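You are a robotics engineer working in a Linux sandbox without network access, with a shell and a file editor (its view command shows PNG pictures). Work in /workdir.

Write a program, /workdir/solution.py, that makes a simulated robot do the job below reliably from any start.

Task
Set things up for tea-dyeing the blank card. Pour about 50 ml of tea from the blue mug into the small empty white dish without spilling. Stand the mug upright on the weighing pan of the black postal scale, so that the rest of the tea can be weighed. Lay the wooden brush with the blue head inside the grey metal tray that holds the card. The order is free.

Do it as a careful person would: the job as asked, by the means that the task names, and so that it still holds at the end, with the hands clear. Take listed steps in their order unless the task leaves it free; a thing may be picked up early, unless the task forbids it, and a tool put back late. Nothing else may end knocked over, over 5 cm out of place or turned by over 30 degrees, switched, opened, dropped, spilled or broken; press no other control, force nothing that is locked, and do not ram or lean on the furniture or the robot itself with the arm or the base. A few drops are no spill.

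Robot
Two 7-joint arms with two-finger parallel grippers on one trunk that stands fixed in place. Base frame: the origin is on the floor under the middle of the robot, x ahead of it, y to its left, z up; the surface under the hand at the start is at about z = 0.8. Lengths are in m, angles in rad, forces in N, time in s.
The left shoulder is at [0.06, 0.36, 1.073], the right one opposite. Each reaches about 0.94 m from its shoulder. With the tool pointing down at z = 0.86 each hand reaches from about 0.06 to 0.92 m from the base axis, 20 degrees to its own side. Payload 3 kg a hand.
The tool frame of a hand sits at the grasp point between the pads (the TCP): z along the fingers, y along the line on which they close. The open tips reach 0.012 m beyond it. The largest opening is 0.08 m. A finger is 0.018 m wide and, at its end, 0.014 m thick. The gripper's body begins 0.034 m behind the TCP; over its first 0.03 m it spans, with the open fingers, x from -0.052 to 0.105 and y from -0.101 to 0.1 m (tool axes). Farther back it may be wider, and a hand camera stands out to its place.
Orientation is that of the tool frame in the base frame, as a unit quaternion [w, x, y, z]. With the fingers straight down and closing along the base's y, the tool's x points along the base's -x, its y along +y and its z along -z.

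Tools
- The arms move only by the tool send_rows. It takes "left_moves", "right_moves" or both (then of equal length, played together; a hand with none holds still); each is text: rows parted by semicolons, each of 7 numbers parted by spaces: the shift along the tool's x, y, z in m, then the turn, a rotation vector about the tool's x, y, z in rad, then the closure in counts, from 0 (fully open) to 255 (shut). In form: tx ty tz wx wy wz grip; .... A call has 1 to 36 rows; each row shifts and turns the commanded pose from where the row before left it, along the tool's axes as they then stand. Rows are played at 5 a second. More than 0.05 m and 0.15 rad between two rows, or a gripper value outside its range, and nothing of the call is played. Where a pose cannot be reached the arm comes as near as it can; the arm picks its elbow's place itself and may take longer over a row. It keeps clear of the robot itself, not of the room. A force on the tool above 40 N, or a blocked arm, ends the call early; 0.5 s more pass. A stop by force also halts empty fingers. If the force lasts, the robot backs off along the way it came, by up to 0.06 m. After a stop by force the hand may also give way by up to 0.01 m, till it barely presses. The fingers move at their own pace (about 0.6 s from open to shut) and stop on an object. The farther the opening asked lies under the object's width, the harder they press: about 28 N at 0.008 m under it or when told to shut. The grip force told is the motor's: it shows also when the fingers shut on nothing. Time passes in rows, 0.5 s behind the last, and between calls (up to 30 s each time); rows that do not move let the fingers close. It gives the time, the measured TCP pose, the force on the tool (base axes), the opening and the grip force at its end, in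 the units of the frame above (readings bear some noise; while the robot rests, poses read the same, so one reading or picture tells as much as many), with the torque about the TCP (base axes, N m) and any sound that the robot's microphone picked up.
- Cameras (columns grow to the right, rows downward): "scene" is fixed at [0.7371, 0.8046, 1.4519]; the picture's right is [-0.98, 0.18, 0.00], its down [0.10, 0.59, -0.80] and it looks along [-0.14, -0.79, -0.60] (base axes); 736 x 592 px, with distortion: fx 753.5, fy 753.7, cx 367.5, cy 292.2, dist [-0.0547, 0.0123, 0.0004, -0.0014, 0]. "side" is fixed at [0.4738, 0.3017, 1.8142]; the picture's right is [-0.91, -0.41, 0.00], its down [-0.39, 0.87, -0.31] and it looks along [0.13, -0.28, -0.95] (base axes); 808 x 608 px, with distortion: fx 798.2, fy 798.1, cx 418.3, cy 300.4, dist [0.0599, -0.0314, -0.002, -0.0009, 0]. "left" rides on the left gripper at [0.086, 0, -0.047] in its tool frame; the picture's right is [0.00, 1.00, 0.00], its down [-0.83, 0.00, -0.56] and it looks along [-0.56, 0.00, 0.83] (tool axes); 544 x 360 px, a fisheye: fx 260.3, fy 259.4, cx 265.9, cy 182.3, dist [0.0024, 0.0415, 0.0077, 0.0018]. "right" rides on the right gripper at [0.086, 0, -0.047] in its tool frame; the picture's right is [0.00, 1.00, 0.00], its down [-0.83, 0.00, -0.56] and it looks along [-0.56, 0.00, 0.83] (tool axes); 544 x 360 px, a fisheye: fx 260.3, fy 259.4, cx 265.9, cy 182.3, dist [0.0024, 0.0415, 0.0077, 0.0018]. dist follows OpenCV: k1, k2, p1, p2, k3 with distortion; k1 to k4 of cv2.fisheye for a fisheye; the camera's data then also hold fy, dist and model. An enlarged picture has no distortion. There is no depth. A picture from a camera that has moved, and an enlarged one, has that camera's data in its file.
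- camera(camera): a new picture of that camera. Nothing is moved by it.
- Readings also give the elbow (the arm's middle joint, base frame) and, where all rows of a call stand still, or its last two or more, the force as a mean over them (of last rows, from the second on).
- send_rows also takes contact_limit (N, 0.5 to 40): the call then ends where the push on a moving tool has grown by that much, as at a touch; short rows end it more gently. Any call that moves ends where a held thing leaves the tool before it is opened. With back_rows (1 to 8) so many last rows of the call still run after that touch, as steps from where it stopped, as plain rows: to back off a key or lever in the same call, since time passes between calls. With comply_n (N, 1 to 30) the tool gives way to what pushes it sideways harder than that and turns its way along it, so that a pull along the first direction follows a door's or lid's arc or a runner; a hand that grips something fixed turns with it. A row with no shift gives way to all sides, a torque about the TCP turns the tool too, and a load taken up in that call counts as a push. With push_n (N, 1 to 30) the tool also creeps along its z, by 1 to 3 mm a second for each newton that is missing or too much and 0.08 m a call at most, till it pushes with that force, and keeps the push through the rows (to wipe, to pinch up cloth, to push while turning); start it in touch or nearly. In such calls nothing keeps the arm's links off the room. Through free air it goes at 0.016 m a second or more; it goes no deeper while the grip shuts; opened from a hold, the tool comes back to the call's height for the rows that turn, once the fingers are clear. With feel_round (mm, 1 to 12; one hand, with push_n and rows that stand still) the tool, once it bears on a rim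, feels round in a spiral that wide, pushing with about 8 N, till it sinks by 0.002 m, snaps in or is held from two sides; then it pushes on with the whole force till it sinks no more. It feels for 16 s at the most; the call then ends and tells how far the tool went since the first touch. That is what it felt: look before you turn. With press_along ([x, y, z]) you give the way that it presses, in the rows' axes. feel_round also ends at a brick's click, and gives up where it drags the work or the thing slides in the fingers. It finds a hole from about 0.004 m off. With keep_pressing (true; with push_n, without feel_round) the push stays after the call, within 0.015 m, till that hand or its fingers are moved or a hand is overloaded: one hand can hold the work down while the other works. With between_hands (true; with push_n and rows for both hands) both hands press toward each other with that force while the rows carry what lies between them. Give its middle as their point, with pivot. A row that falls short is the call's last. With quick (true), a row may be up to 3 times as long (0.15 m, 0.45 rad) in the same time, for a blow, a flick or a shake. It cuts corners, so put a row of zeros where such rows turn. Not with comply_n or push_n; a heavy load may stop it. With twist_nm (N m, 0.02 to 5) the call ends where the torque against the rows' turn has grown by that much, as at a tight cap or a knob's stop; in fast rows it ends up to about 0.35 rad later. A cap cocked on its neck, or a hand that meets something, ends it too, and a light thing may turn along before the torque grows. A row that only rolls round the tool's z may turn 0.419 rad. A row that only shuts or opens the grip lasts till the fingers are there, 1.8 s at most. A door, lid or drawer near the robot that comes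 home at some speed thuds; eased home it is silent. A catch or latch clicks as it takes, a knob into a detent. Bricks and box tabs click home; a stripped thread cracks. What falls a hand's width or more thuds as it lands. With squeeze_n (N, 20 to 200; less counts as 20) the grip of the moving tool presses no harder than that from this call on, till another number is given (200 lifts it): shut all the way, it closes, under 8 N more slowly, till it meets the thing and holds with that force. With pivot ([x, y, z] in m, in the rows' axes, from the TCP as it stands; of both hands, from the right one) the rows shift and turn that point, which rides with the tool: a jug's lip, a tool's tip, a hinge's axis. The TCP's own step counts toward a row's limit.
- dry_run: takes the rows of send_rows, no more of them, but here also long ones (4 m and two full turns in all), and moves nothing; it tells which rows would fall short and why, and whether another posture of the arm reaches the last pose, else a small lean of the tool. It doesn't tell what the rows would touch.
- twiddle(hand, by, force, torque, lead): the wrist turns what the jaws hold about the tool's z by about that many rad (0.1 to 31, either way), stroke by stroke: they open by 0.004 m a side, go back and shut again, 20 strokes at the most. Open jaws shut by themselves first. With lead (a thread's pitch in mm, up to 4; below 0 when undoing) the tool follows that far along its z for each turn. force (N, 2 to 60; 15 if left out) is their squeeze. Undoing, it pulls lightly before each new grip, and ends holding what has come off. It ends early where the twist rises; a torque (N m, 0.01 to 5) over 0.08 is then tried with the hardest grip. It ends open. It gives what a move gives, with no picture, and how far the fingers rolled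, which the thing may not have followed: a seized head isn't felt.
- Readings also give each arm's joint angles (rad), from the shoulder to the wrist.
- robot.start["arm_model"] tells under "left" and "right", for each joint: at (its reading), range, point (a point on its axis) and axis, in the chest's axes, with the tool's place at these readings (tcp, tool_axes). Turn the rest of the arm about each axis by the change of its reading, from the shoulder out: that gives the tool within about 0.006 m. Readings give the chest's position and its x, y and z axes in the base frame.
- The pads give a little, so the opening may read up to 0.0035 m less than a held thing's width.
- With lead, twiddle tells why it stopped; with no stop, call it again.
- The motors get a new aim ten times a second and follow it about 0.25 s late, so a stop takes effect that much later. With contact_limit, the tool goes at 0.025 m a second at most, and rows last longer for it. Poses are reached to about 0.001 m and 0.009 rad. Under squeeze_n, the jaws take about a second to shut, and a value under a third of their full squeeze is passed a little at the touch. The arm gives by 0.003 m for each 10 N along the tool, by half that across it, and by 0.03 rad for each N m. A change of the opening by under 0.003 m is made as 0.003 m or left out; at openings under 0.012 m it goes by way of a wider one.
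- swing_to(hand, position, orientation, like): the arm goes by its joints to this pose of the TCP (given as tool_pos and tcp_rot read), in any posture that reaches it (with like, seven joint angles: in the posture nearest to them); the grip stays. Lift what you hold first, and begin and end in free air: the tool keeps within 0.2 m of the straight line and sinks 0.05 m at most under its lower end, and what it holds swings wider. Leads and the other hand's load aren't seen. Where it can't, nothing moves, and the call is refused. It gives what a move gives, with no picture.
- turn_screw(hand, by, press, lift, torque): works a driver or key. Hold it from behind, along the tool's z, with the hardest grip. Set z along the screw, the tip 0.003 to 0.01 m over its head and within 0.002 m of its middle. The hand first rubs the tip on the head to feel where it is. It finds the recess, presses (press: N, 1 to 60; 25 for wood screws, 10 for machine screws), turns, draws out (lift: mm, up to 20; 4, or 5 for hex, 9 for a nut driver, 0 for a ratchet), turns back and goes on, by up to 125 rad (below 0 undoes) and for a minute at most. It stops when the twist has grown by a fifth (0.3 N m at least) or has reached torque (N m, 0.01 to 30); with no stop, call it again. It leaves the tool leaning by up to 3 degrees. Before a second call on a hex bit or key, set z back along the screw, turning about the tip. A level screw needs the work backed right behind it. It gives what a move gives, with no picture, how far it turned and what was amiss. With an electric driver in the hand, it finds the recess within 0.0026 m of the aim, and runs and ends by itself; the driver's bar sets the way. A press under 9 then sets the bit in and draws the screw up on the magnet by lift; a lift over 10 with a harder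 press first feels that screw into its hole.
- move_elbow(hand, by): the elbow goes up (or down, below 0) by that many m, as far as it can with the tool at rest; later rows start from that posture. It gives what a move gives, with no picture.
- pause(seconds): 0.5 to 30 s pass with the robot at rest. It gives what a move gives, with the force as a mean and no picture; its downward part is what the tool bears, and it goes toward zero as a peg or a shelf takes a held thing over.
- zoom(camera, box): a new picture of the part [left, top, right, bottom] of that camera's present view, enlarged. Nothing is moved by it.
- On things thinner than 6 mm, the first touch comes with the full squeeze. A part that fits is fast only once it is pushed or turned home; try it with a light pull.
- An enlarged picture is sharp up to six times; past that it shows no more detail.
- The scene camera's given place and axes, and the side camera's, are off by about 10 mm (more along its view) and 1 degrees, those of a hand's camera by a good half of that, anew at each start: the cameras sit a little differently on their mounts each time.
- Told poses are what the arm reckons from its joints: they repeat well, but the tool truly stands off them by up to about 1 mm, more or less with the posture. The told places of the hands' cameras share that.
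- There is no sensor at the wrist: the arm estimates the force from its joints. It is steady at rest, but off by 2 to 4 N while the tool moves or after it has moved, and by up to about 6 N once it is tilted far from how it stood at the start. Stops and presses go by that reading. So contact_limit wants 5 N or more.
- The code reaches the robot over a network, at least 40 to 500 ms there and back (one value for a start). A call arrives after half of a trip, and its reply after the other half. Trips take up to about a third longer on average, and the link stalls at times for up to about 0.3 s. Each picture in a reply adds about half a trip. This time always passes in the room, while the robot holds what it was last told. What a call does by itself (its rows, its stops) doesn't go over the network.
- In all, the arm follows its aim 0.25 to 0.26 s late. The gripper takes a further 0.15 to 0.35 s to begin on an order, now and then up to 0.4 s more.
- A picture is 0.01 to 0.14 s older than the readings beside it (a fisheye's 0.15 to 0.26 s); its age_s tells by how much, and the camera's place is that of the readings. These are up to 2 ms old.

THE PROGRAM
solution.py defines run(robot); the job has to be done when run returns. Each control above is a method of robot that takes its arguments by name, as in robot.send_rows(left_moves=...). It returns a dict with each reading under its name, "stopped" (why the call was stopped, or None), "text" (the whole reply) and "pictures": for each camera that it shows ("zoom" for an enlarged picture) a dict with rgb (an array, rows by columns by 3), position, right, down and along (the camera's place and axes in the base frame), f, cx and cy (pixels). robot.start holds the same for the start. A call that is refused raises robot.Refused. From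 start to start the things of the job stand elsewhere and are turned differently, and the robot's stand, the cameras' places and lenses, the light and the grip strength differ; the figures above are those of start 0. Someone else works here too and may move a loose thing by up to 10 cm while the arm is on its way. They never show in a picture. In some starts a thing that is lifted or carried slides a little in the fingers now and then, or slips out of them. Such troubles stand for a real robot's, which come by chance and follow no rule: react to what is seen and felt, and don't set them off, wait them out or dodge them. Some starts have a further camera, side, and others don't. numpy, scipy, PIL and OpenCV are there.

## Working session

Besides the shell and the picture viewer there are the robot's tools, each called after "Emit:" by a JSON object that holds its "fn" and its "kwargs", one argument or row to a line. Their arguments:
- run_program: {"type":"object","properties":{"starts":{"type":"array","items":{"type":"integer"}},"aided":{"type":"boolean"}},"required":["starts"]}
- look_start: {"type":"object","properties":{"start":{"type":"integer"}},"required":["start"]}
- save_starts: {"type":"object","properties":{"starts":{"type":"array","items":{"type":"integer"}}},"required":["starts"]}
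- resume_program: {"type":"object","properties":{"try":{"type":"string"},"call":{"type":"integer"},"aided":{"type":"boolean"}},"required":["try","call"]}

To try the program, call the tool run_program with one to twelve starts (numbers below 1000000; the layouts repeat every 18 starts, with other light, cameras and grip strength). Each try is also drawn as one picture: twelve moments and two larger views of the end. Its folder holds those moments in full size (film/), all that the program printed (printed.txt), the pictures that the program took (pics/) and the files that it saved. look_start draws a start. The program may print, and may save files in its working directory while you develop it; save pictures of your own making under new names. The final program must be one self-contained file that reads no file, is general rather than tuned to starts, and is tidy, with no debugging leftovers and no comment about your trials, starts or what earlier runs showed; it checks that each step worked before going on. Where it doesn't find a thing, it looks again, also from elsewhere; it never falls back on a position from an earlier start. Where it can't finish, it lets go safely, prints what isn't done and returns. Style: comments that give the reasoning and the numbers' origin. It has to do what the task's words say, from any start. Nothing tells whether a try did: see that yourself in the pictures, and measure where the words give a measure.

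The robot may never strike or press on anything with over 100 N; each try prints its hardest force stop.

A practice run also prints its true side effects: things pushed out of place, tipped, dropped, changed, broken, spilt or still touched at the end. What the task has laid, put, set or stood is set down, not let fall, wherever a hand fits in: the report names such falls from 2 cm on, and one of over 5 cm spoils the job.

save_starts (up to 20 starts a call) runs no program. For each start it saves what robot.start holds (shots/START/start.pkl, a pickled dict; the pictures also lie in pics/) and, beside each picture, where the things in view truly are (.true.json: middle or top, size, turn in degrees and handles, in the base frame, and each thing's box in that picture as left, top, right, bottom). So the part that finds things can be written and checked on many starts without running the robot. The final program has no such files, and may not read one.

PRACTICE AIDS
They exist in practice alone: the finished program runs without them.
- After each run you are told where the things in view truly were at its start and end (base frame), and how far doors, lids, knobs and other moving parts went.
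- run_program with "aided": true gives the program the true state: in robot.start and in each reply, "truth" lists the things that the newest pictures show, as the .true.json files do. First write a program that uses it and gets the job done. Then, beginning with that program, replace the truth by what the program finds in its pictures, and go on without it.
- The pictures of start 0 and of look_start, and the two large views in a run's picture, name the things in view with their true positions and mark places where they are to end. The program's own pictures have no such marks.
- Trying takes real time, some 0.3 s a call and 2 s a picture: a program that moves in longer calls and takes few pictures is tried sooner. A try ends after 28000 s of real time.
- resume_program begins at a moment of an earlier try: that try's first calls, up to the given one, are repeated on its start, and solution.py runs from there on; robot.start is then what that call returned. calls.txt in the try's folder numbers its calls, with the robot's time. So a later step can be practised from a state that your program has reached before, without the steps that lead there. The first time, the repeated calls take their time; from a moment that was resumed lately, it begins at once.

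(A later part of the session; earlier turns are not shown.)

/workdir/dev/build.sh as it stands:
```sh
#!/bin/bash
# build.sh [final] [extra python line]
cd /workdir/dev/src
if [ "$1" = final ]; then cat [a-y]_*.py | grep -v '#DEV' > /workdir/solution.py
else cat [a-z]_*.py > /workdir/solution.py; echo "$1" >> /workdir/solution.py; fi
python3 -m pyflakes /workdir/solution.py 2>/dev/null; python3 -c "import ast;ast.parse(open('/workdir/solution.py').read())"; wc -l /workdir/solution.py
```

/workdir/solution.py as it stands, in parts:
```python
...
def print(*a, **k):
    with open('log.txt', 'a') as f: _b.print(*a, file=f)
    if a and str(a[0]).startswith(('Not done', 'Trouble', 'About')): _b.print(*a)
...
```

View /workdir/dev/m.png

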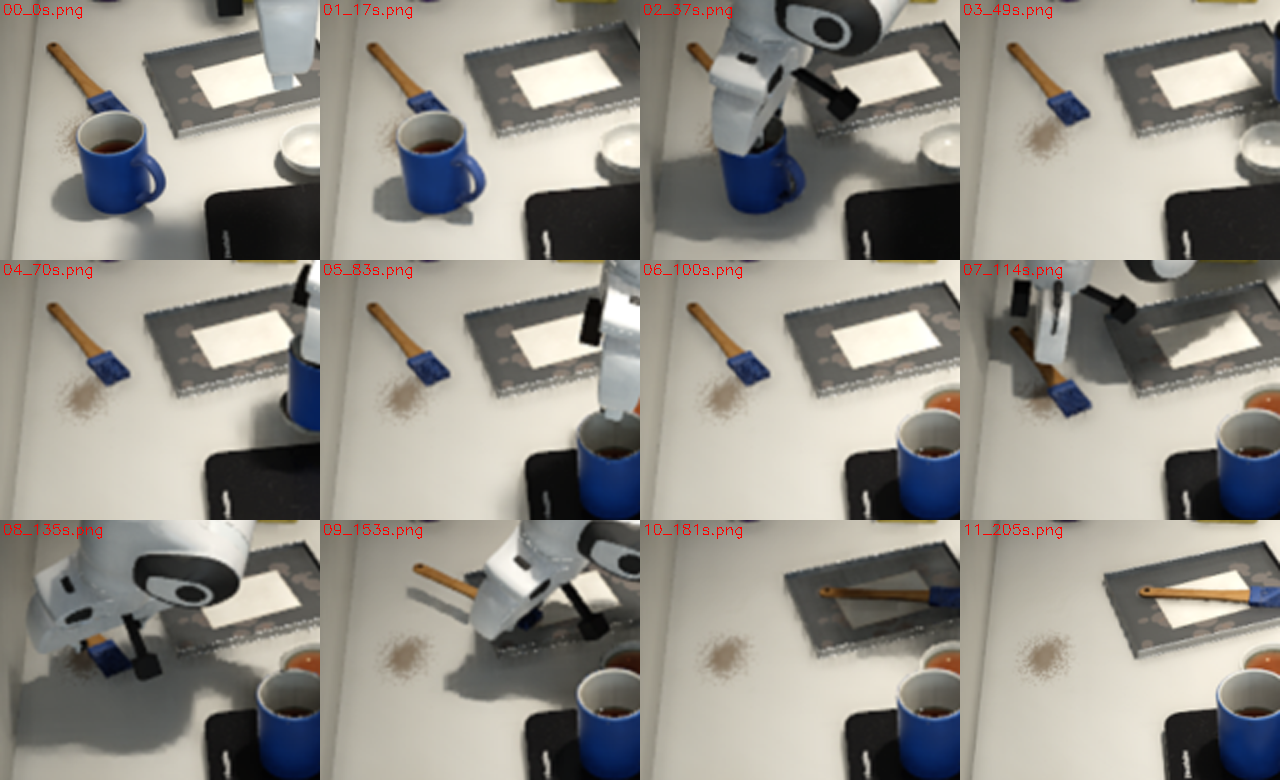

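```bash
cd /workdir/dev; cp -r src src_v9; ./build.sh final; cd ..; wc -l solution.py; awk 'length>120' solution.py | wc -l; grep -n "DEV\|print(\|open(\|pickle\|imwrite" solution.py; python3 -m pyflakes solution.py 2>&1 | head; sed -n 1,470p solution.py
```

```text
1915 /workdir/solution.py
1915 solution.py
0
1420:            print(f"About {self.volume - volume:.0f} ml of tea were spilt.")
1897:        print(f"{type(trouble).__name__}: {trouble}")
1915:        print("Not done:", "; ".join(job.undone()))
python3.13: No module named pyflakes
"""Set things up for tea-dyeing: pour 50 ml of tea, stand the mug on the scale, lay the brush in the tray.

The hands' cameras map the counter, and each thing is found again from close by before it is touched.
The tea's level, seen in the mug, gives the tilt for the pour, and afterwards tells how much has gone.
The things' sizes were measured on the things themselves; their places always come from the pictures.
Lengths are in m and angles in rad, in the base frame unless a comment names another.
"""
import functools
import itertools

import cv2
import numpy as np
from scipy import ndimage
from scipy.optimize import least_squares
from scipy.spatial.transform import Rotation

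UP = np.array([0.0, 0.0, 1.0])


def turn(rotvec):
    return Rotation.from_rotvec(rotvec).as_matrix()


def heading(angle):
    """The level unit vector(s) at an angle from the base's x."""
    angle = np.asarray(angle, float)
    return np.stack([np.cos(angle), np.sin(angle), np.zeros_like(angle)], -1)


def wrap(angle):
    return (angle + np.pi) % (2 * np.pi) - np.pi


def unit(vectors):
    return vectors / np.maximum(np.linalg.norm(vectors, axis=-1, keepdims=True), 1e-12)


def frame(position, rotation=np.eye(3)):
    """A pose as a 4 by 4 matrix; many positions or rotations give many poses."""
    pose = np.zeros(np.broadcast_shapes(np.shape(position)[:-1], np.shape(rotation)[:-2]) + (4, 4))
    pose[..., :3, :3], pose[..., :3, 3], pose[..., 3, 3] = rotation, position, 1.0
    return pose


def level_pose(position, yaw):
    return frame(position, np.stack([heading(yaw), heading(yaw + np.pi / 2), 0 * heading(yaw) + UP], -1))


def placed(pose, points):
    """Points given in a pose's frame, in the frame around it; for many poses, a cloud for each."""
    shift = pose[..., None, :3, 3] if pose.ndim > 2 else pose[:3, 3]
    return np.asarray(points) @ np.swapaxes(pose[..., :3, :3], -1, -2) + shift


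def raised(pose, height):
    return frame(height * UP) @ pose


def bearing(vector):
    return np.arctan2(vector[1], vector[0])


def level_distance(first, second):
    return np.linalg.norm(np.subtract(first, second)[..., :2], axis=-1)


class Trouble(Exception):
    """A step that can't be finished."""


# ------------------------------------------------------------------ pictures

class View:
    """A camera's picture. `hiding` lists clouds of points that block the sight. For a hand's
    camera, `mount` is its shift and turn off its told place, and `opening` that of the fingers."""

    def __init__(self, picture, hiding=(), mount=np.zeros(6), opening=None):
        self.picture, self.hiding, self.mount, self.opening = picture, hiding, mount, opening
        self.rgb = np.asarray(picture["rgb"], np.float32)
        axes = np.array([picture["right"], picture["down"], picture["along"]], float).T
        axes = Rotation.from_matrix(axes).as_matrix()
        self.position = np.array(picture["position"], float) + axes @ mount[:3]
        self.axes = axes @ turn(mount[3:])
        self.focal = np.array([picture["f"], picture.get("fy", picture["f"])], float)
        self.centre = np.array([picture["cx"], picture["cy"]], float)
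        self.fisheye = picture.get("model") == "fisheye"

    def pixels(self, points):
        local = (np.asarray(points, float) - self.position) @ self.axes
        if self.fisheye:
            across = np.hypot(local[..., 0], local[..., 1]) + 1e-12
            angle = np.arctan2(across, local[..., 2])
            bent = angle * np.polyval([*self.picture["dist"][3::-1], 1.0], angle ** 2)
            flat = local[..., :2] * (bent / across)[..., None]
        else:
            flat = local[..., :2] / np.maximum(local[..., 2:], 1e-4)
        return flat * self.focal + self.centre

    def shows(self, pixels, margin=2):
        rows, columns = self.rgb.shape[:2]
        return ((pixels >= margin) & (pixels <= np.array([columns, rows]) - 1 - margin)).all(-1)

    def zoom(self, robot, camera, place, radius):
        """An enlarged picture of what lies within `radius` of a place; None if that is out of view."""
        middle = self.pixels(place)
        half = self.focal[0] * radius / np.linalg.norm(place - self.position)
        box = np.clip([middle - half, middle + half], 0, self.rgb.shape[1::-1]).astype(int)
        if np.ptp(box, axis=0).min() < half:
            return None
        picture = robot.zoom(camera=camera, box=box.ravel().tolist())["pictures"]["zoom"]
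        return View(picture, self.hiding, self.mount, self.opening)

    def shadow(self, clouds):
        """An image that is 1 where the convex hulls of these clouds of points cover it."""
        covered = np.zeros(self.rgb.shape[:2], np.float32)
        for points in clouds:
            corners = np.clip(np.rint(self.pixels(points)), -5000, 5000).astype(np.int32)
            cv2.fillConvexPoly(covered, cv2.convexHull(corners), 1.0)
        return covered

    def brightness(self):
        """Log brightness: a step in it means the same in shade and in full light."""
        return np.log(self.rgb.mean(-1) + 12.0)

    def balanced(self):
        """The picture with the light's colour cast taken out."""
        rgb = cv2.GaussianBlur(self.rgb, (0, 0), 0.6)
        logs = np.log(rgb + 8.0)
        level = logs.mean(-1)
        # The room is white and grey for the most part; burnt-out pixels no longer show the cast.
        plain = (level > np.percentile(level, 40)) & (self.rgb.max(-1) < 250) & (np.ptp(logs, axis=-1) < 0.4)
        cast = np.median((logs - level[..., None])[plain], 0) if plain.any() else 0.0
        return np.exp(logs - cast) - 8.0

    def blueness(self):
        return self.balanced[..., 2] - self.balanced[..., 0]

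    def colours(self):
        """Images that are 1 where a pixel has that colour, by the ratios of red, green and blue."""
        red, green, blue = np.moveaxis(np.log(self.balanced + 8.0), -1, 0)
        masks = {"blue": (blue - red > 0.33) & (green - red > 0.0) & (blue - green > 0.15),
                 "wood": (red - blue > 0.5) & (red - green > 0.15) & (green - blue > 0.2),
                 "purple": (blue - green > 0.35) & (red - green > 0.15),
                 "green": (green - red > 0.25) & (green - blue > 0.2),
                 "red": (red - green > 0.5) & (np.abs(green - blue) < 0.25)}
        return {name: mask.astype(np.float32) for name, mask in masks.items()}


def sample(image, pixels):
    """The image's values at an array of pixel places (of any shape)."""
    at = [pixels[..., 1], pixels[..., 0]]
    if image.ndim == 2:
        return ndimage.map_coordinates(image, at, order=1, mode="nearest")
    return np.stack([sample(image[..., k], pixels) for k in range(image.shape[2])], -1)


def outline_in_picture(view, outline):
    """An outline is (points, tangents, outward). Gives its pixels and outward unit normals."""
    points, tangents, outward = outline
    pixels = view.pixels(points)
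    along = unit(view.pixels(points + 1e-4 * tangents) - pixels)
    normals = np.stack([along[..., 1], -along[..., 0]], -1)
    side = ((view.pixels(points + 1e-4 * outward) - pixels) * normals).sum(-1)
    return pixels, normals * np.where(side < 0, -1.0, 1.0)[..., None]


def fit_outline(view, image, model, start, spread, reaches, floor, polarity=1):
    """Fit model(parameters) -> outline to the edges of an image.

    Each round looks `reach` pixels to either side of every outline point for the steepest step
    (rising outward with polarity 1, of either sign with 0) and solves for the parameters, which
    are held near `start` within `spread`. Gives them, and for each point whether it lies on a
    step of at least `floor` a pixel.
    """
    start, spread = np.array(start, float), np.array(spread, float)
    found = start.copy()
    for reach in reaches:
        pixels, normals = outline_in_picture(view, model(found))
        offsets = np.arange(-reach - 1, reach + 1.01, 0.5)
        profile = sample(image, pixels[:, None] + offsets[:, None] * normals[:, None])
        slope = np.gradient(profile, 0.5, axis=1)
        slope = np.abs(slope) if polarity == 0 else polarity * slope
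        slope = ndimage.gaussian_filter1d(slope, 1.0, axis=1, mode="nearest")
        best = slope[:, 1:-1].argmax(1) + 1
        before, peak, after = (slope[np.arange(len(best)), best + k] for k in (-1, 0, 1))
        fraction = np.clip(0.5 * (after - before) / np.maximum(2 * peak - before - after, 1e-9), -1, 1)
        edges = pixels + (offsets[best] + 0.5 * fraction)[:, None] * normals
        usable = (peak > floor) & view.shows(edges)

        def misfit(scaled):
            return ((view.pixels(model(start + scaled * spread)[0]) - edges) * normals).sum(-1)

        def residuals(scaled, width=max(0.5, reach / 4)):
            # Cauchy weighting of the edges alone: stray edges count little, the prior in full.
            off = misfit(scaled)[usable]
            return np.r_[np.sign(off) * 2 * width * np.sqrt(np.log1p((off / width) ** 2)), scaled]

        scaled = least_squares(residuals, (found - start) / spread, max_nfev=15).x
        found = start + scaled * spread
    return found, usable & (np.abs(misfit(scaled)) < max(1.0, reaches[-1] / 2))


# ------------------------------------------------------------------ the hand's own camera

# The camera's told axes (columns: right, down, along) and place in the tool frame.
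CAMERA_AXES = np.array([[0.0, -0.8269, -0.5624], [1.0, 0.0, 0.0], [0.0, -0.5624, 0.8269]])
CAMERA_PLACE = np.array([0.0857, 0.0, -0.0478])
# The black pad of a fully open finger, as a box in the tool frame (measured in its pictures).
PAD_X, PAD_INNER, PAD_OUTER, PAD_TOP, PAD_END = 0.0092, 0.0401, 0.0485, -0.005, 0.009


def pad_outline():
    """The edges of both pads that the camera sees against something lighter."""
    x, inner, outer, top, end = PAD_X, PAD_INNER, PAD_OUTER, PAD_TOP, PAD_END
    edges = [((x, outer, top + 0.002), (x, outer, end - 0.002), (0, 1, 0)),
             ((x, inner + 0.001, end), (x, outer - 0.0015, end), (0, 0, 1)),
             ((-x, inner + 0.001, top), (-x, outer - 0.002, top), (0, 0, -1)),
             ((-x, inner, top + 0.001), (-x, inner, top + 0.005), (0, -1, 0)),
             ((0.003 - x, outer, top), (x - 0.003, outer, top), (0, 1, 0))]
    rows = [np.array([point, unit(np.subtract(last, first)), outward]) * (1, side, 1)
            for side in (1, -1) for first, last, outward in edges
            for point in np.linspace(first, last, 6)]
    return tuple(np.stack(rows, 1))


def measure_mount(picture):
    """How the camera sits off its told place, from where it sees the open fingers' pads.

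    The told place is off by up to 15 mm. Tied to the pads, whatever lies near the fingers is
    measured to about a millimetre. Gives the mount and the share of the pads' edges found.
    """
    view = View({**picture, "position": np.zeros(3), "right": (1, 0, 0), "down": (0, 1, 0),
                 "along": (0, 0, 1)})
    points, tangents, outward = pad_outline()

    def model(mount):
        axes = CAMERA_AXES @ turn(mount[3:])
        return (points - CAMERA_PLACE - CAMERA_AXES @ mount[:3]) @ axes, tangents @ axes, outward @ axes

    image = cv2.GaussianBlur(view.brightness(), (0, 0), 0.7)
    across, along = np.arange(-0.012, 0.0121, 0.001), np.arange(-0.020, 0.0201, 0.002)
    shifts = np.stack(np.meshgrid(across, across, along), -1).reshape(-1, 3)
    normals = outline_in_picture(view, model(np.zeros(6)))[1]
    pixels = view.pixels(model(np.zeros(6))[0] - shifts[:, None])
    step = sample(image, pixels + 2.5 * normals) - sample(image, pixels - 2.5 * normals)
    start = np.r_[shifts[np.clip(step, -0.5, 0.7).mean(1).argmax()], np.zeros(3)]
    mount, on_edge = fit_outline(view, image, model, start, [0.005] * 6, (4, 2, 2), 0.05)
    return mount, on_edge.mean()


def in_sight(view, points):
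    """Which points a camera sees, past its own hand and whatever else hides them."""
    pixels = view.pixels(points)
    seen = view.shows(pixels)
    if view.hiding:
        seen &= sample(cv2.dilate(view.shadow(view.hiding), np.ones((9, 9))), pixels) < 0.5
    if view.opening is None:
        return seen
    sight = unit((np.asarray(points) - view.position) @ view.axes)
    in_tool = sight @ CAMERA_AXES.T
    # Where the line of sight crosses the plane of the fingers.
    crossing = CAMERA_PLACE + in_tool * (CAMERA_PLACE[0] / np.maximum(-in_tool[..., :1], 1e-6))
    y, z = np.abs(crossing[..., 1]), crossing[..., 2]
    hidden = (z < -0.022) | ((z < 0.020) & (y > view.opening / 2 - 0.012) & (y < view.opening / 2 + 0.045))
    return seen & (sight[..., 2] > 0.38) & ~hidden


# ------------------------------------------------------------------ the things (sizes in m)

COUNTER_Z = 0.8
COUNTER_DEPTH = 0.45
MUG_HEIGHT, MUG_RADIUS, MUG_BODY, MUG_FOOT = 0.095, 0.040, 0.039, 0.037
MUG_DEPTH, MUG_BORE = 0.0885, 0.0343
MUG_GLAZE = 0.0382          # radius at which the blue glaze meets the white on top of the rim
# The middle line of the handle: distance from the mug's axis, height over its foot.
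MUG_HANDLE = np.array([(0.047, 0.081), (0.056, 0.081), (0.065, 0.074), (0.071, 0.060),
                       (0.069, 0.046), (0.060, 0.033), (0.049, 0.026)])
DISH_HEIGHT, DISH_RADIUS = 0.030, 0.042
DISH_RIDGE = 0.0412         # radius of the top of its rim
TIN_HEIGHT, TIN_RADIUS = 0.022, 0.035
SCALE_SIZE, SCALE_HEIGHT = (0.22, 0.17), 0.018
SCALE_DISPLAY, SCALE_PAN = -0.086, 0.018    # their middles along the scale's length
TRAY_SIZE, TRAY_HEIGHT = (0.24, 0.18), 0.014
BRUSH_LENGTH, BRUSH_WIDTH, BRUSH_HEAD, BRUSH_THICKNESS = 0.206, 0.036, 0.058, 0.008
# Along the brush from its middle: its ends, where the head begins, and half the handle's width.
BRUSH_TAIL, BRUSH_NECK, BRUSH_TIP = -BRUSH_LENGTH / 2, BRUSH_LENGTH / 2 - BRUSH_HEAD, BRUSH_LENGTH / 2
BRUSH_HANDLE = np.array([(-0.095, 0.0082), (-0.045, 0.0075), (-0.015, 0.0075), (0.005, 0.0085), (0.025, 0.0102),
                         (0.04, 0.0118)])


class Thing:
    """Where something stands: `place` (x, y, z), its `yaw`, and whatever else was measured.

    To the hands it is a block: a rectangle of `size`, grown by `radius`, that ends at `top`.
    """

    def __init__(self, place, yaw=0.0, size=(0.0, 0.0), radius=0.0, top=None, **more):
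        self.place, self.yaw = np.array(place, float), float(yaw)
        self.size, self.radius = np.array(size, float), radius
        self.top = self.place[2] if top is None else top
        self.__dict__.update(more)

    def pose(self):
        return level_pose(self.place, self.yaw)

    def local(self, points):
        """Points in the thing's own level axes."""
        return (np.asarray(points) - self.place) @ self.pose()[:3, :3]

    def beside(self, points):
        """How far points are outside the thing, seen from above."""
        local = np.abs(self.local(points))
        along, across = local[..., 0] - self.size[0] / 2, local[..., 1] - self.size[1] / 2
        return (np.hypot(np.maximum(along, 0), np.maximum(across, 0))
                + np.minimum(np.maximum(along, across), 0) - self.radius)

    def gaps(self, points):
        return np.maximum(self.beside(points), points[..., 2] - self.top)


class Survey:
    """Pictures laid over one another as a map of the counter, or of its part `around` a thing."""

    def __init__(self, views, around=None, reach=0.28, cell=0.002):
        low, high = (0.30, -0.62), (1.04, 0.66)
        if around is not None:
            low, high = around.place - reach, around.place + reach
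        self.xs, self.ys = (np.arange(low[k], high[k], cell) for k in (0, 1))
        self.cells = np.stack(np.meshgrid(self.xs, self.ys, [0.0], indexing="ij"), -1)[:, :, 0]
        self.views, self.cell = views, cell
        self.laid = {}

    def lay(self, images, height):
        """Each view's image at that height over the counter, and where the view has sight."""
        if height not in self.laid:
            points = self.cells + (COUNTER_Z + height) * UP
            self.laid[height] = ([view.pixels(points).astype(np.float32) for view in self.views],
                                 np.array([in_sight(view, points) for view in self.views]))
        pixels, seen = self.laid[height]
        return np.array([cv2.remap(image.astype(np.float32), at, None, cv2.INTER_LINEAR)
                         for image, at in zip(images, pixels)]), seen

    def colour(self, name, height):
        """The share of the views in which each cell has that colour."""
        maps, seen = self.lay([view.colours[name] for view in self.views], height)
        return (maps * seen).sum(0) / np.maximum(seen.sum(0), 1)

    def edges(self, height):
        """Edge strength (0 to 1) with the doubled angle of its normal as two layers; sight as a third.

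        Doubling makes it blind to which side is lighter, since glare turns the tray from dark to
        white; faint edges count almost as much as strong ones, since the dish is white on white.
        """
        # Enlarged pictures are finer than the map; smoothing them first takes out their grain.
        images = [view.brightness() if view.fisheye else cv2.GaussianBlur(view.brightness(), (0, 0), 1.5)
                  for view in self.views]
        maps, seen = self.lay(images, height)
        total = np.zeros(maps.shape[1:], complex)
        for image, mask in zip(maps, seen):
            slope = ndimage.gaussian_filter(image, 0.7, (1, 0)) + 1j * ndimage.gaussian_filter(image, 0.7, (0, 1))
            total += mask * slope ** 2 / (np.abs(slope) ** 2 + 0.02 ** 2)
        total /= np.maximum(seen.sum(0), 1)
        return [cv2.GaussianBlur(layer.astype(np.float32), (0, 0), 0.8)
                for layer in (total.real, total.imag, seen.any(0))]

    def match(self, edges, outline):
        """For an outline centred on each cell: the share of it that lies along edges, and that is in sight."""
        points, outward = outline[0], outline[2]
        spots = np.rint(points[:, :2] / self.cell).astype(int)
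        half = np.abs(spots).max()
        doubled = (outward[:, 0] + 1j * outward[:, 1]) ** 2
        sums = []
        for layer, weights in zip(edges, (doubled.real, doubled.imag, 1.0)):
            kernel = np.zeros((2 * half + 1,) * 2, np.float32)
            np.add.at(kernel, tuple((spots + half).T), weights / len(points))
            sums.append(cv2.filter2D(layer, -1, kernel, borderType=cv2.BORDER_CONSTANT))
        return sums[0] + sums[1], sums[2]

    def best(self, score, allowed, height):
        cell = np.unravel_index(np.where(allowed, score, -1).argmax(), score.shape)
        return self.cells[cell] + (COUNTER_Z + height) * UP, score[cell] if allowed[cell] else -1

    def best_rectangle(self, size, height, allowed, yaws=np.radians(np.arange(-90, 90, 4))):
        """The rectangle that best lies along the edges. Up to three fifths of it may be out of sight."""
        edges = self.edges(height)

        def best_at(yaw):
            found, seen = self.match(edges, rectangle_outline((0, 0, 0), yaw, size))
            place, score = self.best(found / np.maximum(seen, 0.4), allowed, height)
            return Thing(place, yaw, size, score=score)

        rough = max(map(best_at, yaws), key=lambda one: one.score)
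        return max(map(best_at, rough.yaw + np.radians([-2, -1, 0, 1, 2])), key=lambda one: one.score)

    def rings(self, radius, height, least=6):
        """For each cell, how well the worse half of a ring round it lies along the edges.

        A corner or a handle fits a part of a ring; only a round thing fits it on all sides.
        Of the ring's eight arcs, `least` should be in sight.
        """
        edges = self.edges(height)
        arcs = np.linspace(0, 2 * np.pi, 120, endpoint=False).reshape(8, -1)
        found, seen = np.stack([self.match(edges, circle_outline(np.zeros(3), radius, arc)) for arc in arcs], 1)
        scores = np.sort(np.where(seen > 0.6, found / np.maximum(seen, 0.6), 1.0), 0)
        half = ((seen > 0.6).sum(0) + 1) // 2
        return (scores * (np.arange(8)[:, None, None] < half)).sum(0) / np.maximum(half, least / 2)

    def off(self, things, margin):
        """The cells that are further than `margin` outside these things."""
        clear = np.ones(self.cells.shape[:2], bool)
        for thing in things:
            if thing is not None:
                clear &= thing.beside(self.cells) > margin
        return clear

    def blobs(self, mask):
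        """The connected patches of a mask as arrays of cells, largest first."""
        labels, count = ndimage.label(mask, np.ones((3, 3)))
        sizes = np.bincount(labels.ravel(), minlength=count + 1)[1:]
        return [self.cells[labels == label + 1] for label in np.argsort(-sizes)[:6]]


def rectangle_outline(place, yaw, size, gap=0.004):
    """A level rectangle's sides, short of the corners, which may be rounded."""
    rows = []
    for side in range(4):
        outward, along = heading(yaw + side * np.pi / 2), heading(yaw + (side + 1) * np.pi / 2)
        half = size[1 - side % 2] / 2 - 0.012
        rows += [(place + outward * size[side % 2] / 2 + along * at, along, outward)
                 for at in np.arange(-half, half, gap)]
    return tuple(np.stack(rows, 1))


def circle_outline(centre, radius, angles=np.linspace(0, 2 * np.pi, 120, endpoint=False)):
    return centre + radius * heading(angles), heading(angles + np.pi / 2), heading(angles)


def find_wall(survey):
    """The x of the wall, erring to the near side."""
    middle = np.abs(survey.ys - 0.05) < 0.35
    lines = np.sqrt(np.clip(survey.edges(0.0)[0][:, middle].mean(1), 0, None))
    # Three long edges: the foot of the wall, and the counter's front 0.44 and 0.458 m before it.
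    score = sum(np.interp(survey.xs - before, survey.xs, lines, left=0.0) for before in (0.0, 0.44, 0.458))
    return survey.xs[score.argmax()] - 0.006


def find_scale(survey, on_counter, before):
    """The scale, with its yaw pointing from the display to the pan; or None. `before` is its last sighting."""
    maps, seen = survey.lay([view.brightness() for view in survey.views], SCALE_HEIGHT)
    # Glare lies elsewhere in each view, so the darkest view tells the top's own shade.
    shade = np.array([image - np.percentile(image[mask & on_counter], 75) if (mask & on_counter).any() else image
                      for image, mask in zip(maps, seen)])
    shade = np.where(seen, shade, 0.0).min(0)
    dark = ndimage.uniform_filter((shade < -1.0).astype(float), round(0.14 / survey.cell)) * on_counter
    scale = survey.best_rectangle(SCALE_SIZE, SCALE_HEIGHT, dark > max(0.5, dark.max() - 0.2))
    if scale.score < 0.4:
        return None
    local = scale.local(survey.cells)
    ends = [np.median(shade[(np.abs(local[..., 0] - side * SCALE_DISPLAY) < 0.010) & (np.abs(local[..., 1]) < 0.026)])
            for side in (1, -1)]
    # The display's end is the lighter one; as the mug may hide it, the last sighting counts too.
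    if ends[1] > ends[0] + (0.5 * np.cos(scale.yaw - before.yaw) if before else 0.0):
        scale.yaw = wrap(scale.yaw + np.pi)
    return scale


def find_tray(survey, on_counter, scale):
    """The tray: a rectangle of its size that is not the scale; or None."""
```

```bash
cd /workdir; sed -n '471,/^# -* the arms/p' solution.py | head -330
```

```text
    tray = survey.best_rectangle(TRAY_SIZE, TRAY_HEIGHT, on_counter & survey.off([scale], 0.06))
    return tray if tray.score > 0.3 else None


def find_rings(survey, allowed, radius, height):
    """Up to three places where a round thing of that size may stand, the likeliest first."""
    score, found = survey.rings(radius, height), []
    for _ in range(3):
        place, fit = survey.best(score, allowed & survey.off(found, 0.01), height)
        if fit > 0.15:
            found.append(Thing(place, radius=radius, score=fit))
    return found


def confirm_dish(view, near, within=0.015, least=6):
    """The dish, if a close or enlarged picture shows its rim `within` that far of there; else None."""
    survey = Survey([view], near, within + 0.05, 0.001)
    close = level_distance(survey.cells, near.place) < within
    place, score = survey.best(survey.rings(DISH_RIDGE, DISH_HEIGHT, least), close, DISH_HEIGHT)
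    # The paste tin is pale and round too, but a little smaller.
    if score < max(0.48, survey.rings(TIN_RADIUS, TIN_HEIGHT)[close].max() - 0.05):
        return None
    return Thing(place, radius=DISH_RADIUS, score=score)


def still_there(view, thing):
    """Whether a rectangular thing's edges lie within 0.016 m of where they were, and no better elsewhere."""
    survey, height = Survey([view], thing), thing.top - COUNTER_Z
    apart = level_distance(survey.cells, thing.place)
    here, elsewhere = (survey.best_rectangle(thing.size, height, apart < reach, thing.yaw + np.radians([-4, 0, 4]))
                       for reach in (0.016, 0.12))
    return here.score > max(0.4, elsewhere.score - 0.1)


def mug_votes(views, feet):
    """For each place that a mug's foot might have: the signs for it less those against, and their number."""
    votes, counts = 0, 0
    for view in views:
        sight = view.position - feet.mean(0)
        half = np.arccos(min(MUG_RADIUS / np.hypot(*sight[:2]), 0.7))
        front = heading(bearing(sight) + half * np.linspace(-0.8, 0.8, 7))
        flanks = heading(bearing(sight) + half * np.array([-1, 1]))
        # Blue on the wall that faces the camera; not blue beside it, before it, or in the opening.
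        inside = [front * (MUG_BODY - 0.001) + height * UP for height in (0.014, 0.035, 0.060, 0.087)]
        outside = [flanks * (MUG_RADIUS + 0.006) + height * UP for height in (0.015, 0.04, 0.06, 0.08)]
        outside += [front * (MUG_RADIUS + 0.006), front * 0.030 + MUG_HEIGHT * UP]
        for offsets, sign in ((inside, 1), (outside, -1)):
            points = feet[:, None] + np.vstack(offsets)
            seen = in_sight(view, points)
            blue = sample(view.colours["blue"], view.pixels(points))
            votes, counts = votes + (sign * (2 * blue - 1) * seen).sum(1), counts + seen.sum(1)
    return votes, counts


def find_mug(survey, on_counter, scale):
    """The mug: `place` is the middle of its rim and `yaw` points to its handle; or None."""
    steps = np.arange(-0.05, 0.0501, 0.0025)
    # From steeply above, the mug may show less blue than the brush's head.
    for blob in survey.blobs(on_counter & (survey.colour("blue", 0.045) > 0.6))[:2]:
        feet = blob.mean(0) + COUNTER_Z * UP + np.stack(np.meshgrid(steps, steps, [0.0]), -1).reshape(-1, 3)
        if scale is not None:
            feet[scale.beside(feet) < 0, 2] = scale.top
        votes, counts = mug_votes(survey.views, feet)
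        best = votes.argmax()
        if votes[best] > max(25, 0.6 * counts[best]):
            return Thing(feet[best] + MUG_HEIGHT * UP, handle_yaw(survey.views, feet[best]), radius=MUG_RADIUS,
                         score=votes[best] / counts[best])
    return None


def handle_yaw(views, foot):
    """The direction in which a handle would explain the blue seen outside the mug's body."""
    yaws = np.radians(np.arange(0, 360, 4))
    arcs = foot + heading(yaws)[:, None] * MUG_HANDLE[:, :1] + MUG_HANDLE[:, 1:] * UP
    body = np.vstack([circle_outline(foot + height * UP, MUG_RADIUS + 0.003)[0] for height in (0, MUG_HEIGHT)])
    votes = np.zeros(len(yaws))
    for view in views:
        pixels = view.pixels(arcs)
        telling = in_sight(view, arcs) & (sample(view.shadow([body]), pixels) < 0.5)
        votes += ((2 * sample(view.colours["blue"], pixels) - 1) * telling).sum(1)
    return wrap(yaws[ndimage.gaussian_filter1d(votes, 1.5, mode="wrap").argmax()])


def find_brush(survey, on_counter):
    """The brush: `place` is its middle and `yaw` points to its head; or None."""
    wood, blue = (survey.colour(name, BRUSH_THICKNESS * 0.75) for name in ("wood", "blue"))
    best = None
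    for blob in survey.blobs(on_counter & (ndimage.gaussian_filter(wood, 0.8) > 0.4)):
        if len(blob) < 60:
            break
        axis = np.linalg.svd(blob - blob.mean(0), full_matrices=False)[2][0]
        for ahead in (axis, -axis):
            aside = np.cross(UP, ahead)
            middles = blob.mean(0) + np.arange(-0.06, 0.11, 0.001)[:, None] * ahead

            def share(layer, first, last, width):
                strip = (np.linspace(first, last, 12)[:, None, None] * ahead
                         + np.array([-width, 0, width])[:, None] * aside).reshape(-1, 3)
                cells = ((middles[:, None] + strip)[..., :2] - survey.cells[0, 0, :2]) / survey.cell
                return sample(layer, cells[..., ::-1]).mean(1)

            # Wood from the tail to the neck and no further, then blue to the tip.
            tail, neck, tip = BRUSH_TAIL, BRUSH_NECK, BRUSH_TIP
            handle, head = share(wood, tail + 0.015, neck, 0.003), share(blue, neck, tip, 0.008)
            ends = (share(wood, neck - 0.01, neck, 0.003) - share(wood, neck, neck + 0.01, 0.003)
                    + share(wood, tail, tail + 0.02, 0.003) - share(wood, tail - 0.02, tail, 0.003))
            score = handle + 0.5 * head + 0.25 * ends
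            at = score.argmax()
            if handle[at] > 0.45 and head[at] > 0.3 and (best is None or score[at] > best.score):
                best = Thing(middles[at] + (COUNTER_Z + BRUSH_THICKNESS) * UP, bearing(ahead),
                             (BRUSH_LENGTH, BRUSH_WIDTH), score=score[at])
    return best


def find_bystanders(survey, on_counter):
    """What else could be in the way of a hand or its load, by colour, as lists of upright cylinders."""
    found = {}
    # The spray bottle is 0.1 m wide and 0.225 m tall, the sponge 0.09 by 0.06 m and 0.032 m tall;
    # the red things are the wax pellets in their tray, which is 0.09 by 0.07 m, and the tools for them.
    for colour, level, foot, radius, height, count in (("purple", 0.005, 0.065, 0.055, 0.23, 1),
                                                       ("green", 0.03, 0.13, 0.058, 0.033, 1),
                                                       ("red", 0.008, 0.13, 0.06, 0.013, 3)):
        # Grown by 0.01 m, so that labels and gaps don't split a patch.
        patches = ndimage.maximum_filter(survey.colour(colour, level) > 0.45, 11)
        for blob in survey.blobs(on_counter & patches)[:count]:
            if len(blob) * survey.cell ** 2 > 0.0015:
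                # A tall thing is smeared over the map behind its foot.
                away = min((level_distance(blob, view.position) for view in survey.views), key=np.min)
                place = blob[away < away.min() + foot].mean(0) + COUNTER_Z * UP
                found.setdefault(colour, []).append(Thing(place, radius=radius, top=COUNTER_Z + height))
    return found


# ------------------------------------------------------------------ measuring from close by

# Standing, the mug can only be elsewhere on the top; held, it can only sink and tilt between the pads.
STANDING_SPREAD = (0.006, 0.006, 0.001, 0.004, 0.004)
HELD_SPREAD = (0.0006, 0.0015, 0.006, 0.1, 0.04)


def held_volume(tilt):
    """The ml that the mug holds when tilted so far: its bore below the level of the lip."""
    across = np.linspace(-MUG_BORE, MUG_BORE, 200)
    depth = np.clip(MUG_DEPTH - np.multiply.outer(np.tan(tilt), MUG_BORE - across), 0, None)
    return 1e6 * (2 * np.sqrt(MUG_BORE ** 2 - across ** 2) * depth).sum(-1) * (across[1] - across[0])


def tilt_holding(volume):
    tilts = np.radians(np.arange(89.0, -0.1, -0.25))
    return np.interp(volume, held_volume(tilts), tilts)


def fit_rim(view, mug):
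    """The middle of a standing mug's rim, from the line where its blue glaze ends; or None."""
    reach = view.focal[0] / np.linalg.norm(mug.place - view.position) * 0.001
    centre, on_edge = fit_outline(view, view.blueness(), lambda at: circle_outline(at, MUG_GLAZE), mug.place,
                                  [0.01, 0.01, 0.004], np.ceil(reach * np.array([8, 4, 1.5, 0.6])), 1.5)
    return centre if on_edge.mean() > 0.45 and abs(centre[2] - mug.place[2]) < 0.006 else None


def tea_depth(view, rim):
    """How far under the rim the tea stands: where the white far wall turns dark; or None."""
    far = bearing(rim - view.position) + np.radians(np.arange(-40, 41, 4))
    depths = np.arange(0.005, MUG_DEPTH, 0.00025)
    points = rim + MUG_BORE * heading(far) - depths[:, None, None] * UP
    sight = points - view.position
    opening = view.position + sight * (rim[2] - view.position[2]) / sight[..., 2:]
    inside = level_distance(opening, rim) < MUG_BORE - 0.001
    shade = np.log(sample(cv2.GaussianBlur(view.rgb[..., 1:].mean(-1), (0, 0), 1.0), view.pixels(points)) + 6.0)
    drop = -ndimage.gaussian_filter1d(shade, 3, axis=0, order=1, mode="nearest") * inside
    # The tea may still be rocking a little, so the line may lie aslant.
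    aside, (rows, columns) = np.sin(far - far.mean()), np.indices(drop.shape)
    lines = [ndimage.map_coordinates(drop, [rows + slant * aside, columns], order=1).mean(1)
             for slant in np.arange(-12, 13, 2)]
    strength = np.max(lines, 0)
    return depths[strength.argmax()] if strength.max() > 0.02 else None


def brush_in_space(views, sightings):
    """The brush's pose, from where it seems to lie on the counter in two views from side by side."""
    rays = np.array([unit(brush.place - view.position) for view, brush in zip(views, sightings)])
    across = np.eye(3) - rays[:, :, None] * rays[:, None]
    middle = np.linalg.solve(across.sum(0), sum(part @ view.position for part, view in zip(across, views)))
    # Each view gives a plane that the handle lies in.
    axis = np.cross(*(np.cross(ray, heading(brush.yaw)) for ray, brush in zip(rays, sightings)))
    axis = unit(axis * (axis @ heading(sightings[0].yaw)))
    # It can't be under the counter, nor, propped on anything low, steeper than 0.3 rad.
    middle[2] = max(middle[2], COUNTER_Z + BRUSH_THICKNESS)
    steepest = min((middle[2] - COUNTER_Z - BRUSH_THICKNESS) / BRUSH_TIP, 0.3)
    slope = np.clip(axis[2], -steepest, steepest)
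    return level_pose(middle, bearing(axis)) @ frame(np.zeros(3), turn([0.0, -slope, 0.0]))


def shows_brush(view, pose):
    """Whether a close view shows the brush in that pose: wood all along its handle, blue at its head."""
    for colour, first, last, least in (("wood", BRUSH_TAIL + 0.015, BRUSH_NECK - 0.005, 0.8),
                                       ("blue", BRUSH_NECK + 0.005, BRUSH_TIP - 0.005, 0.4)):
        strip = placed(pose, np.linspace([(first, aside, 0.0) for aside in (-0.006, 0.0, 0.006)],
                                         [(last, aside, 0.0) for aside in (-0.006, 0.0, 0.006)], 24))
        seen = in_sight(view, strip[:, 1])
        found = sample(view.colours[colour], view.pixels(strip)).max(1)
        if seen.sum() > 8 and found[seen].mean() < least:
            return False
    return True


def mug_outline(view, pose, handle, tcp):
    """The edge of the mug's blue body in a view, in the mug's own frame: both flanks, the foot, the rim.

    What is near the handle or the fingers is left out.
    """
    eye, tcp = placed(np.linalg.inv(pose), [view.position, tcp])
    facing, half = bearing(eye), np.arccos(min(MUG_BODY / np.hypot(*eye[:2]), 1.0))
    rows = [(MUG_BODY * heading(angle) - depth * UP, UP, heading(angle))
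            for angle in (facing - half, facing + half) for depth in np.linspace(0.012, 0.084, 9)]
    for angle in facing + half * np.linspace(-0.8, 0.8, 21):
        outward, along = heading(angle), heading(angle + np.pi / 2)
        rows += [(MUG_FOOT * outward - (MUG_HEIGHT - 0.003) * UP, along, -UP),
                 (MUG_GLAZE * outward, along, UP)]
    outline = np.stack(rows, 1)
    points = outline[0]
    arc = heading(handle) * MUG_HANDLE[:, :1] + (MUG_HANDLE[:, 1:] - MUG_HEIGHT) * UP
    apart = np.linalg.norm(unit(points - eye)[:, None] - unit(arc - eye), axis=-1) * np.linalg.norm(arc - eye, axis=-1)
    return outline[:, (apart.min(1) > 0.010) & (np.linalg.norm(points - tcp, axis=1) > 0.017)]


def placed_outline(pose, outline):
    return placed(pose, outline[0]), *(outline[1:] @ pose[:3, :3].T)


def shifted(pose, tcp, change):
    """A pose shifted along its x, y and z, and turned at the TCP about its x, y and, if given, z."""
    pivot = placed(np.linalg.inv(pose), tcp)
    rotvec = change[..., 3:] @ np.eye(change.shape[-1] - 3, 3)
    return pose @ frame(pivot, turn(rotvec)) @ frame(change[..., :3] - pivot)


def best_shifted(view, image, outline, last, tcp, tries, spread, width):
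    """The pose near the `last` one in which an outline best lies along steps down in an image.

    `tries` lists the values to try for each number of a change. A step of 1 within `width` pixels
    to either side counts in full.
    """
    normals = width * outline_in_picture(view, placed_outline(last, outline))[1]
    changes = np.stack(np.meshgrid(*tries), -1).reshape(-1, len(tries))
    poses = shifted(last, tcp, changes)
    pixels = view.pixels(placed(poses, outline[0]))
    steps = np.clip(sample(image, pixels - normals) - sample(image, pixels + normals), -1, 1)
    # A part may be outside the picture; where it would be inside and no edge shows, that counts against.
    fit = ((steps - 0.5) * view.shows(pixels, width + 2)).mean(1)
    best = (fit - 0.01 * np.linalg.norm(changes / spread, axis=1)).argmax()
    return poses[best]


def slid_mug(view, last, handle, tcp):
    """Roughly how a held mug hangs now: since its last pose it may have sunk, swung and drooped."""
    tries = (0.0, 0.0, np.arange(0.002, -0.025, -0.002), np.radians(np.arange(-16, 17, 2)),
             np.radians(np.arange(-4, 21, 2)))
    outline = mug_outline(view, last, handle, tcp)
    return best_shifted(view, view.blueness() / 15, outline, last, tcp, tries, HELD_SPREAD, 4)


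def brush_outline():
    """The edges of the brush in its own frame; outward is where the picture turns from brown toward blue."""
    x, y = np.eye(3)[:2]
    rows = [((BRUSH_TAIL + 0.008) * x + 0.008 * heading(angle) - 0.001 * UP, heading(angle + np.pi / 2), heading(angle))
            for angle in np.radians(np.arange(120, 241, 15))]
    for side in (1, -1):
        rows += [((at, side * np.interp(at, *BRUSH_HANDLE.T), -0.001), x, side * y)
                 for at in np.arange(-0.09, 0.041, 0.01)]
        rows += [((at, side * BRUSH_WIDTH / 2, 0.001), x, -side * y) for at in np.linspace(BRUSH_NECK + 0.005, 0.09, 4)]
    for aside in np.linspace(-0.009, 0.009, 6):
        rows += [((BRUSH_NECK, aside, 0.0), y, x), ((BRUSH_TIP, 1.6 * aside, -0.002), y, -x)]
    return np.stack(rows, 1)


def held_brush(view, last, tcp, lifted):
    """The pose of the brush between the pads. Lying, it can be further along or askew; lifted, it can sink and tip."""
    red, _, blue = np.moveaxis(np.log(view.balanced + 8.0), -1, 0)
    if lifted:
        tries = (np.linspace(-0.002, 0.002, 3), 0.0, np.linspace(-0.006, 0.006, 9),
                 0.0, np.radians(np.arange(-24, 25)), np.radians(np.arange(-3, 4)))
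    else:
        tries = (np.linspace(-0.012, 0.012, 25), np.linspace(-0.002, 0.002, 9), 0.0,
                 0.0, 0.0, np.radians(np.arange(-12, 12.1, 0.5)))
    spread = (0.005, 0.002, 0.005, 1.0, 0.15, 0.1)
    return best_shifted(view, (red - blue) / 0.6, brush_outline(), last, tcp, tries, spread, 2.5)


def fit_mug(view, guess, handle, tcp, spread):
    """The pose of a mug right before the hand, and the share of its outline that was found.

    A mug's pose has its origin in the middle of the rim and z up its axis; `handle` is the
    handle's direction in it. `spread` is how far it may be off the guess, as for shifted().
    """
    outline = mug_outline(view, guess, handle, tcp)
    outline = outline[:, view.shows(view.pixels(placed(guess, outline[0])), 6)]
    reaches = (20, 9, 4, 2) if spread is STANDING_SPREAD else (7, 4, 2)
    change, on_edge = fit_outline(view, view.blueness(), lambda by: placed_outline(shifted(guess, tcp, by), outline),
                                  np.zeros(5), spread, reaches, 2.0, -1)
    return shifted(guess, tcp, change), on_edge.mean()


# ------------------------------------------------------------------ the arms
```

```bash
cd /workdir; python3 - <<'E'
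import ast,re,collections
s=open('solution.py').read(); t=ast.parse(s)
names=set()
for n in ast.walk(t):
    if isinstance(n,(ast.FunctionDef,ast.ClassDef)): names.add(n.name)
    elif isinstance(n,ast.Name) and isinstance(n.ctx,ast.Store): names.add(n.id)
    elif isinstance(n,ast.Attribute) and isinstance(n.ctx,ast.Store): names.add(n.attr)
    elif isinstance(n,ast.arg): names.add(n.arg)
c=collections.Counter(re.findall(r'\w+',s))
print([n for n in names if c[n]<2])
# locals that are stored but never read
for f in ast.walk(t):
    if isinstance(f,ast.FunctionDef):
        st={n.id for n in ast.walk(f) if isinstance(n,ast.Name) and isinstance(n.ctx,ast.Store)}|{a.arg for a in f.args.args}
        ld={n.id for n in ast.walk(f) if isinstance(n,ast.Name) and isinstance(n.ctx,ast.Load)}
        u=st-ld-{'_','self'}
        if u: print(f.name,u)
E
md5sum solution.py; cp solution.py dev/final_v1.py
```

```text
[]
9e0eb332fb7d9422fabb7fcb4d00894d  solution.py
```

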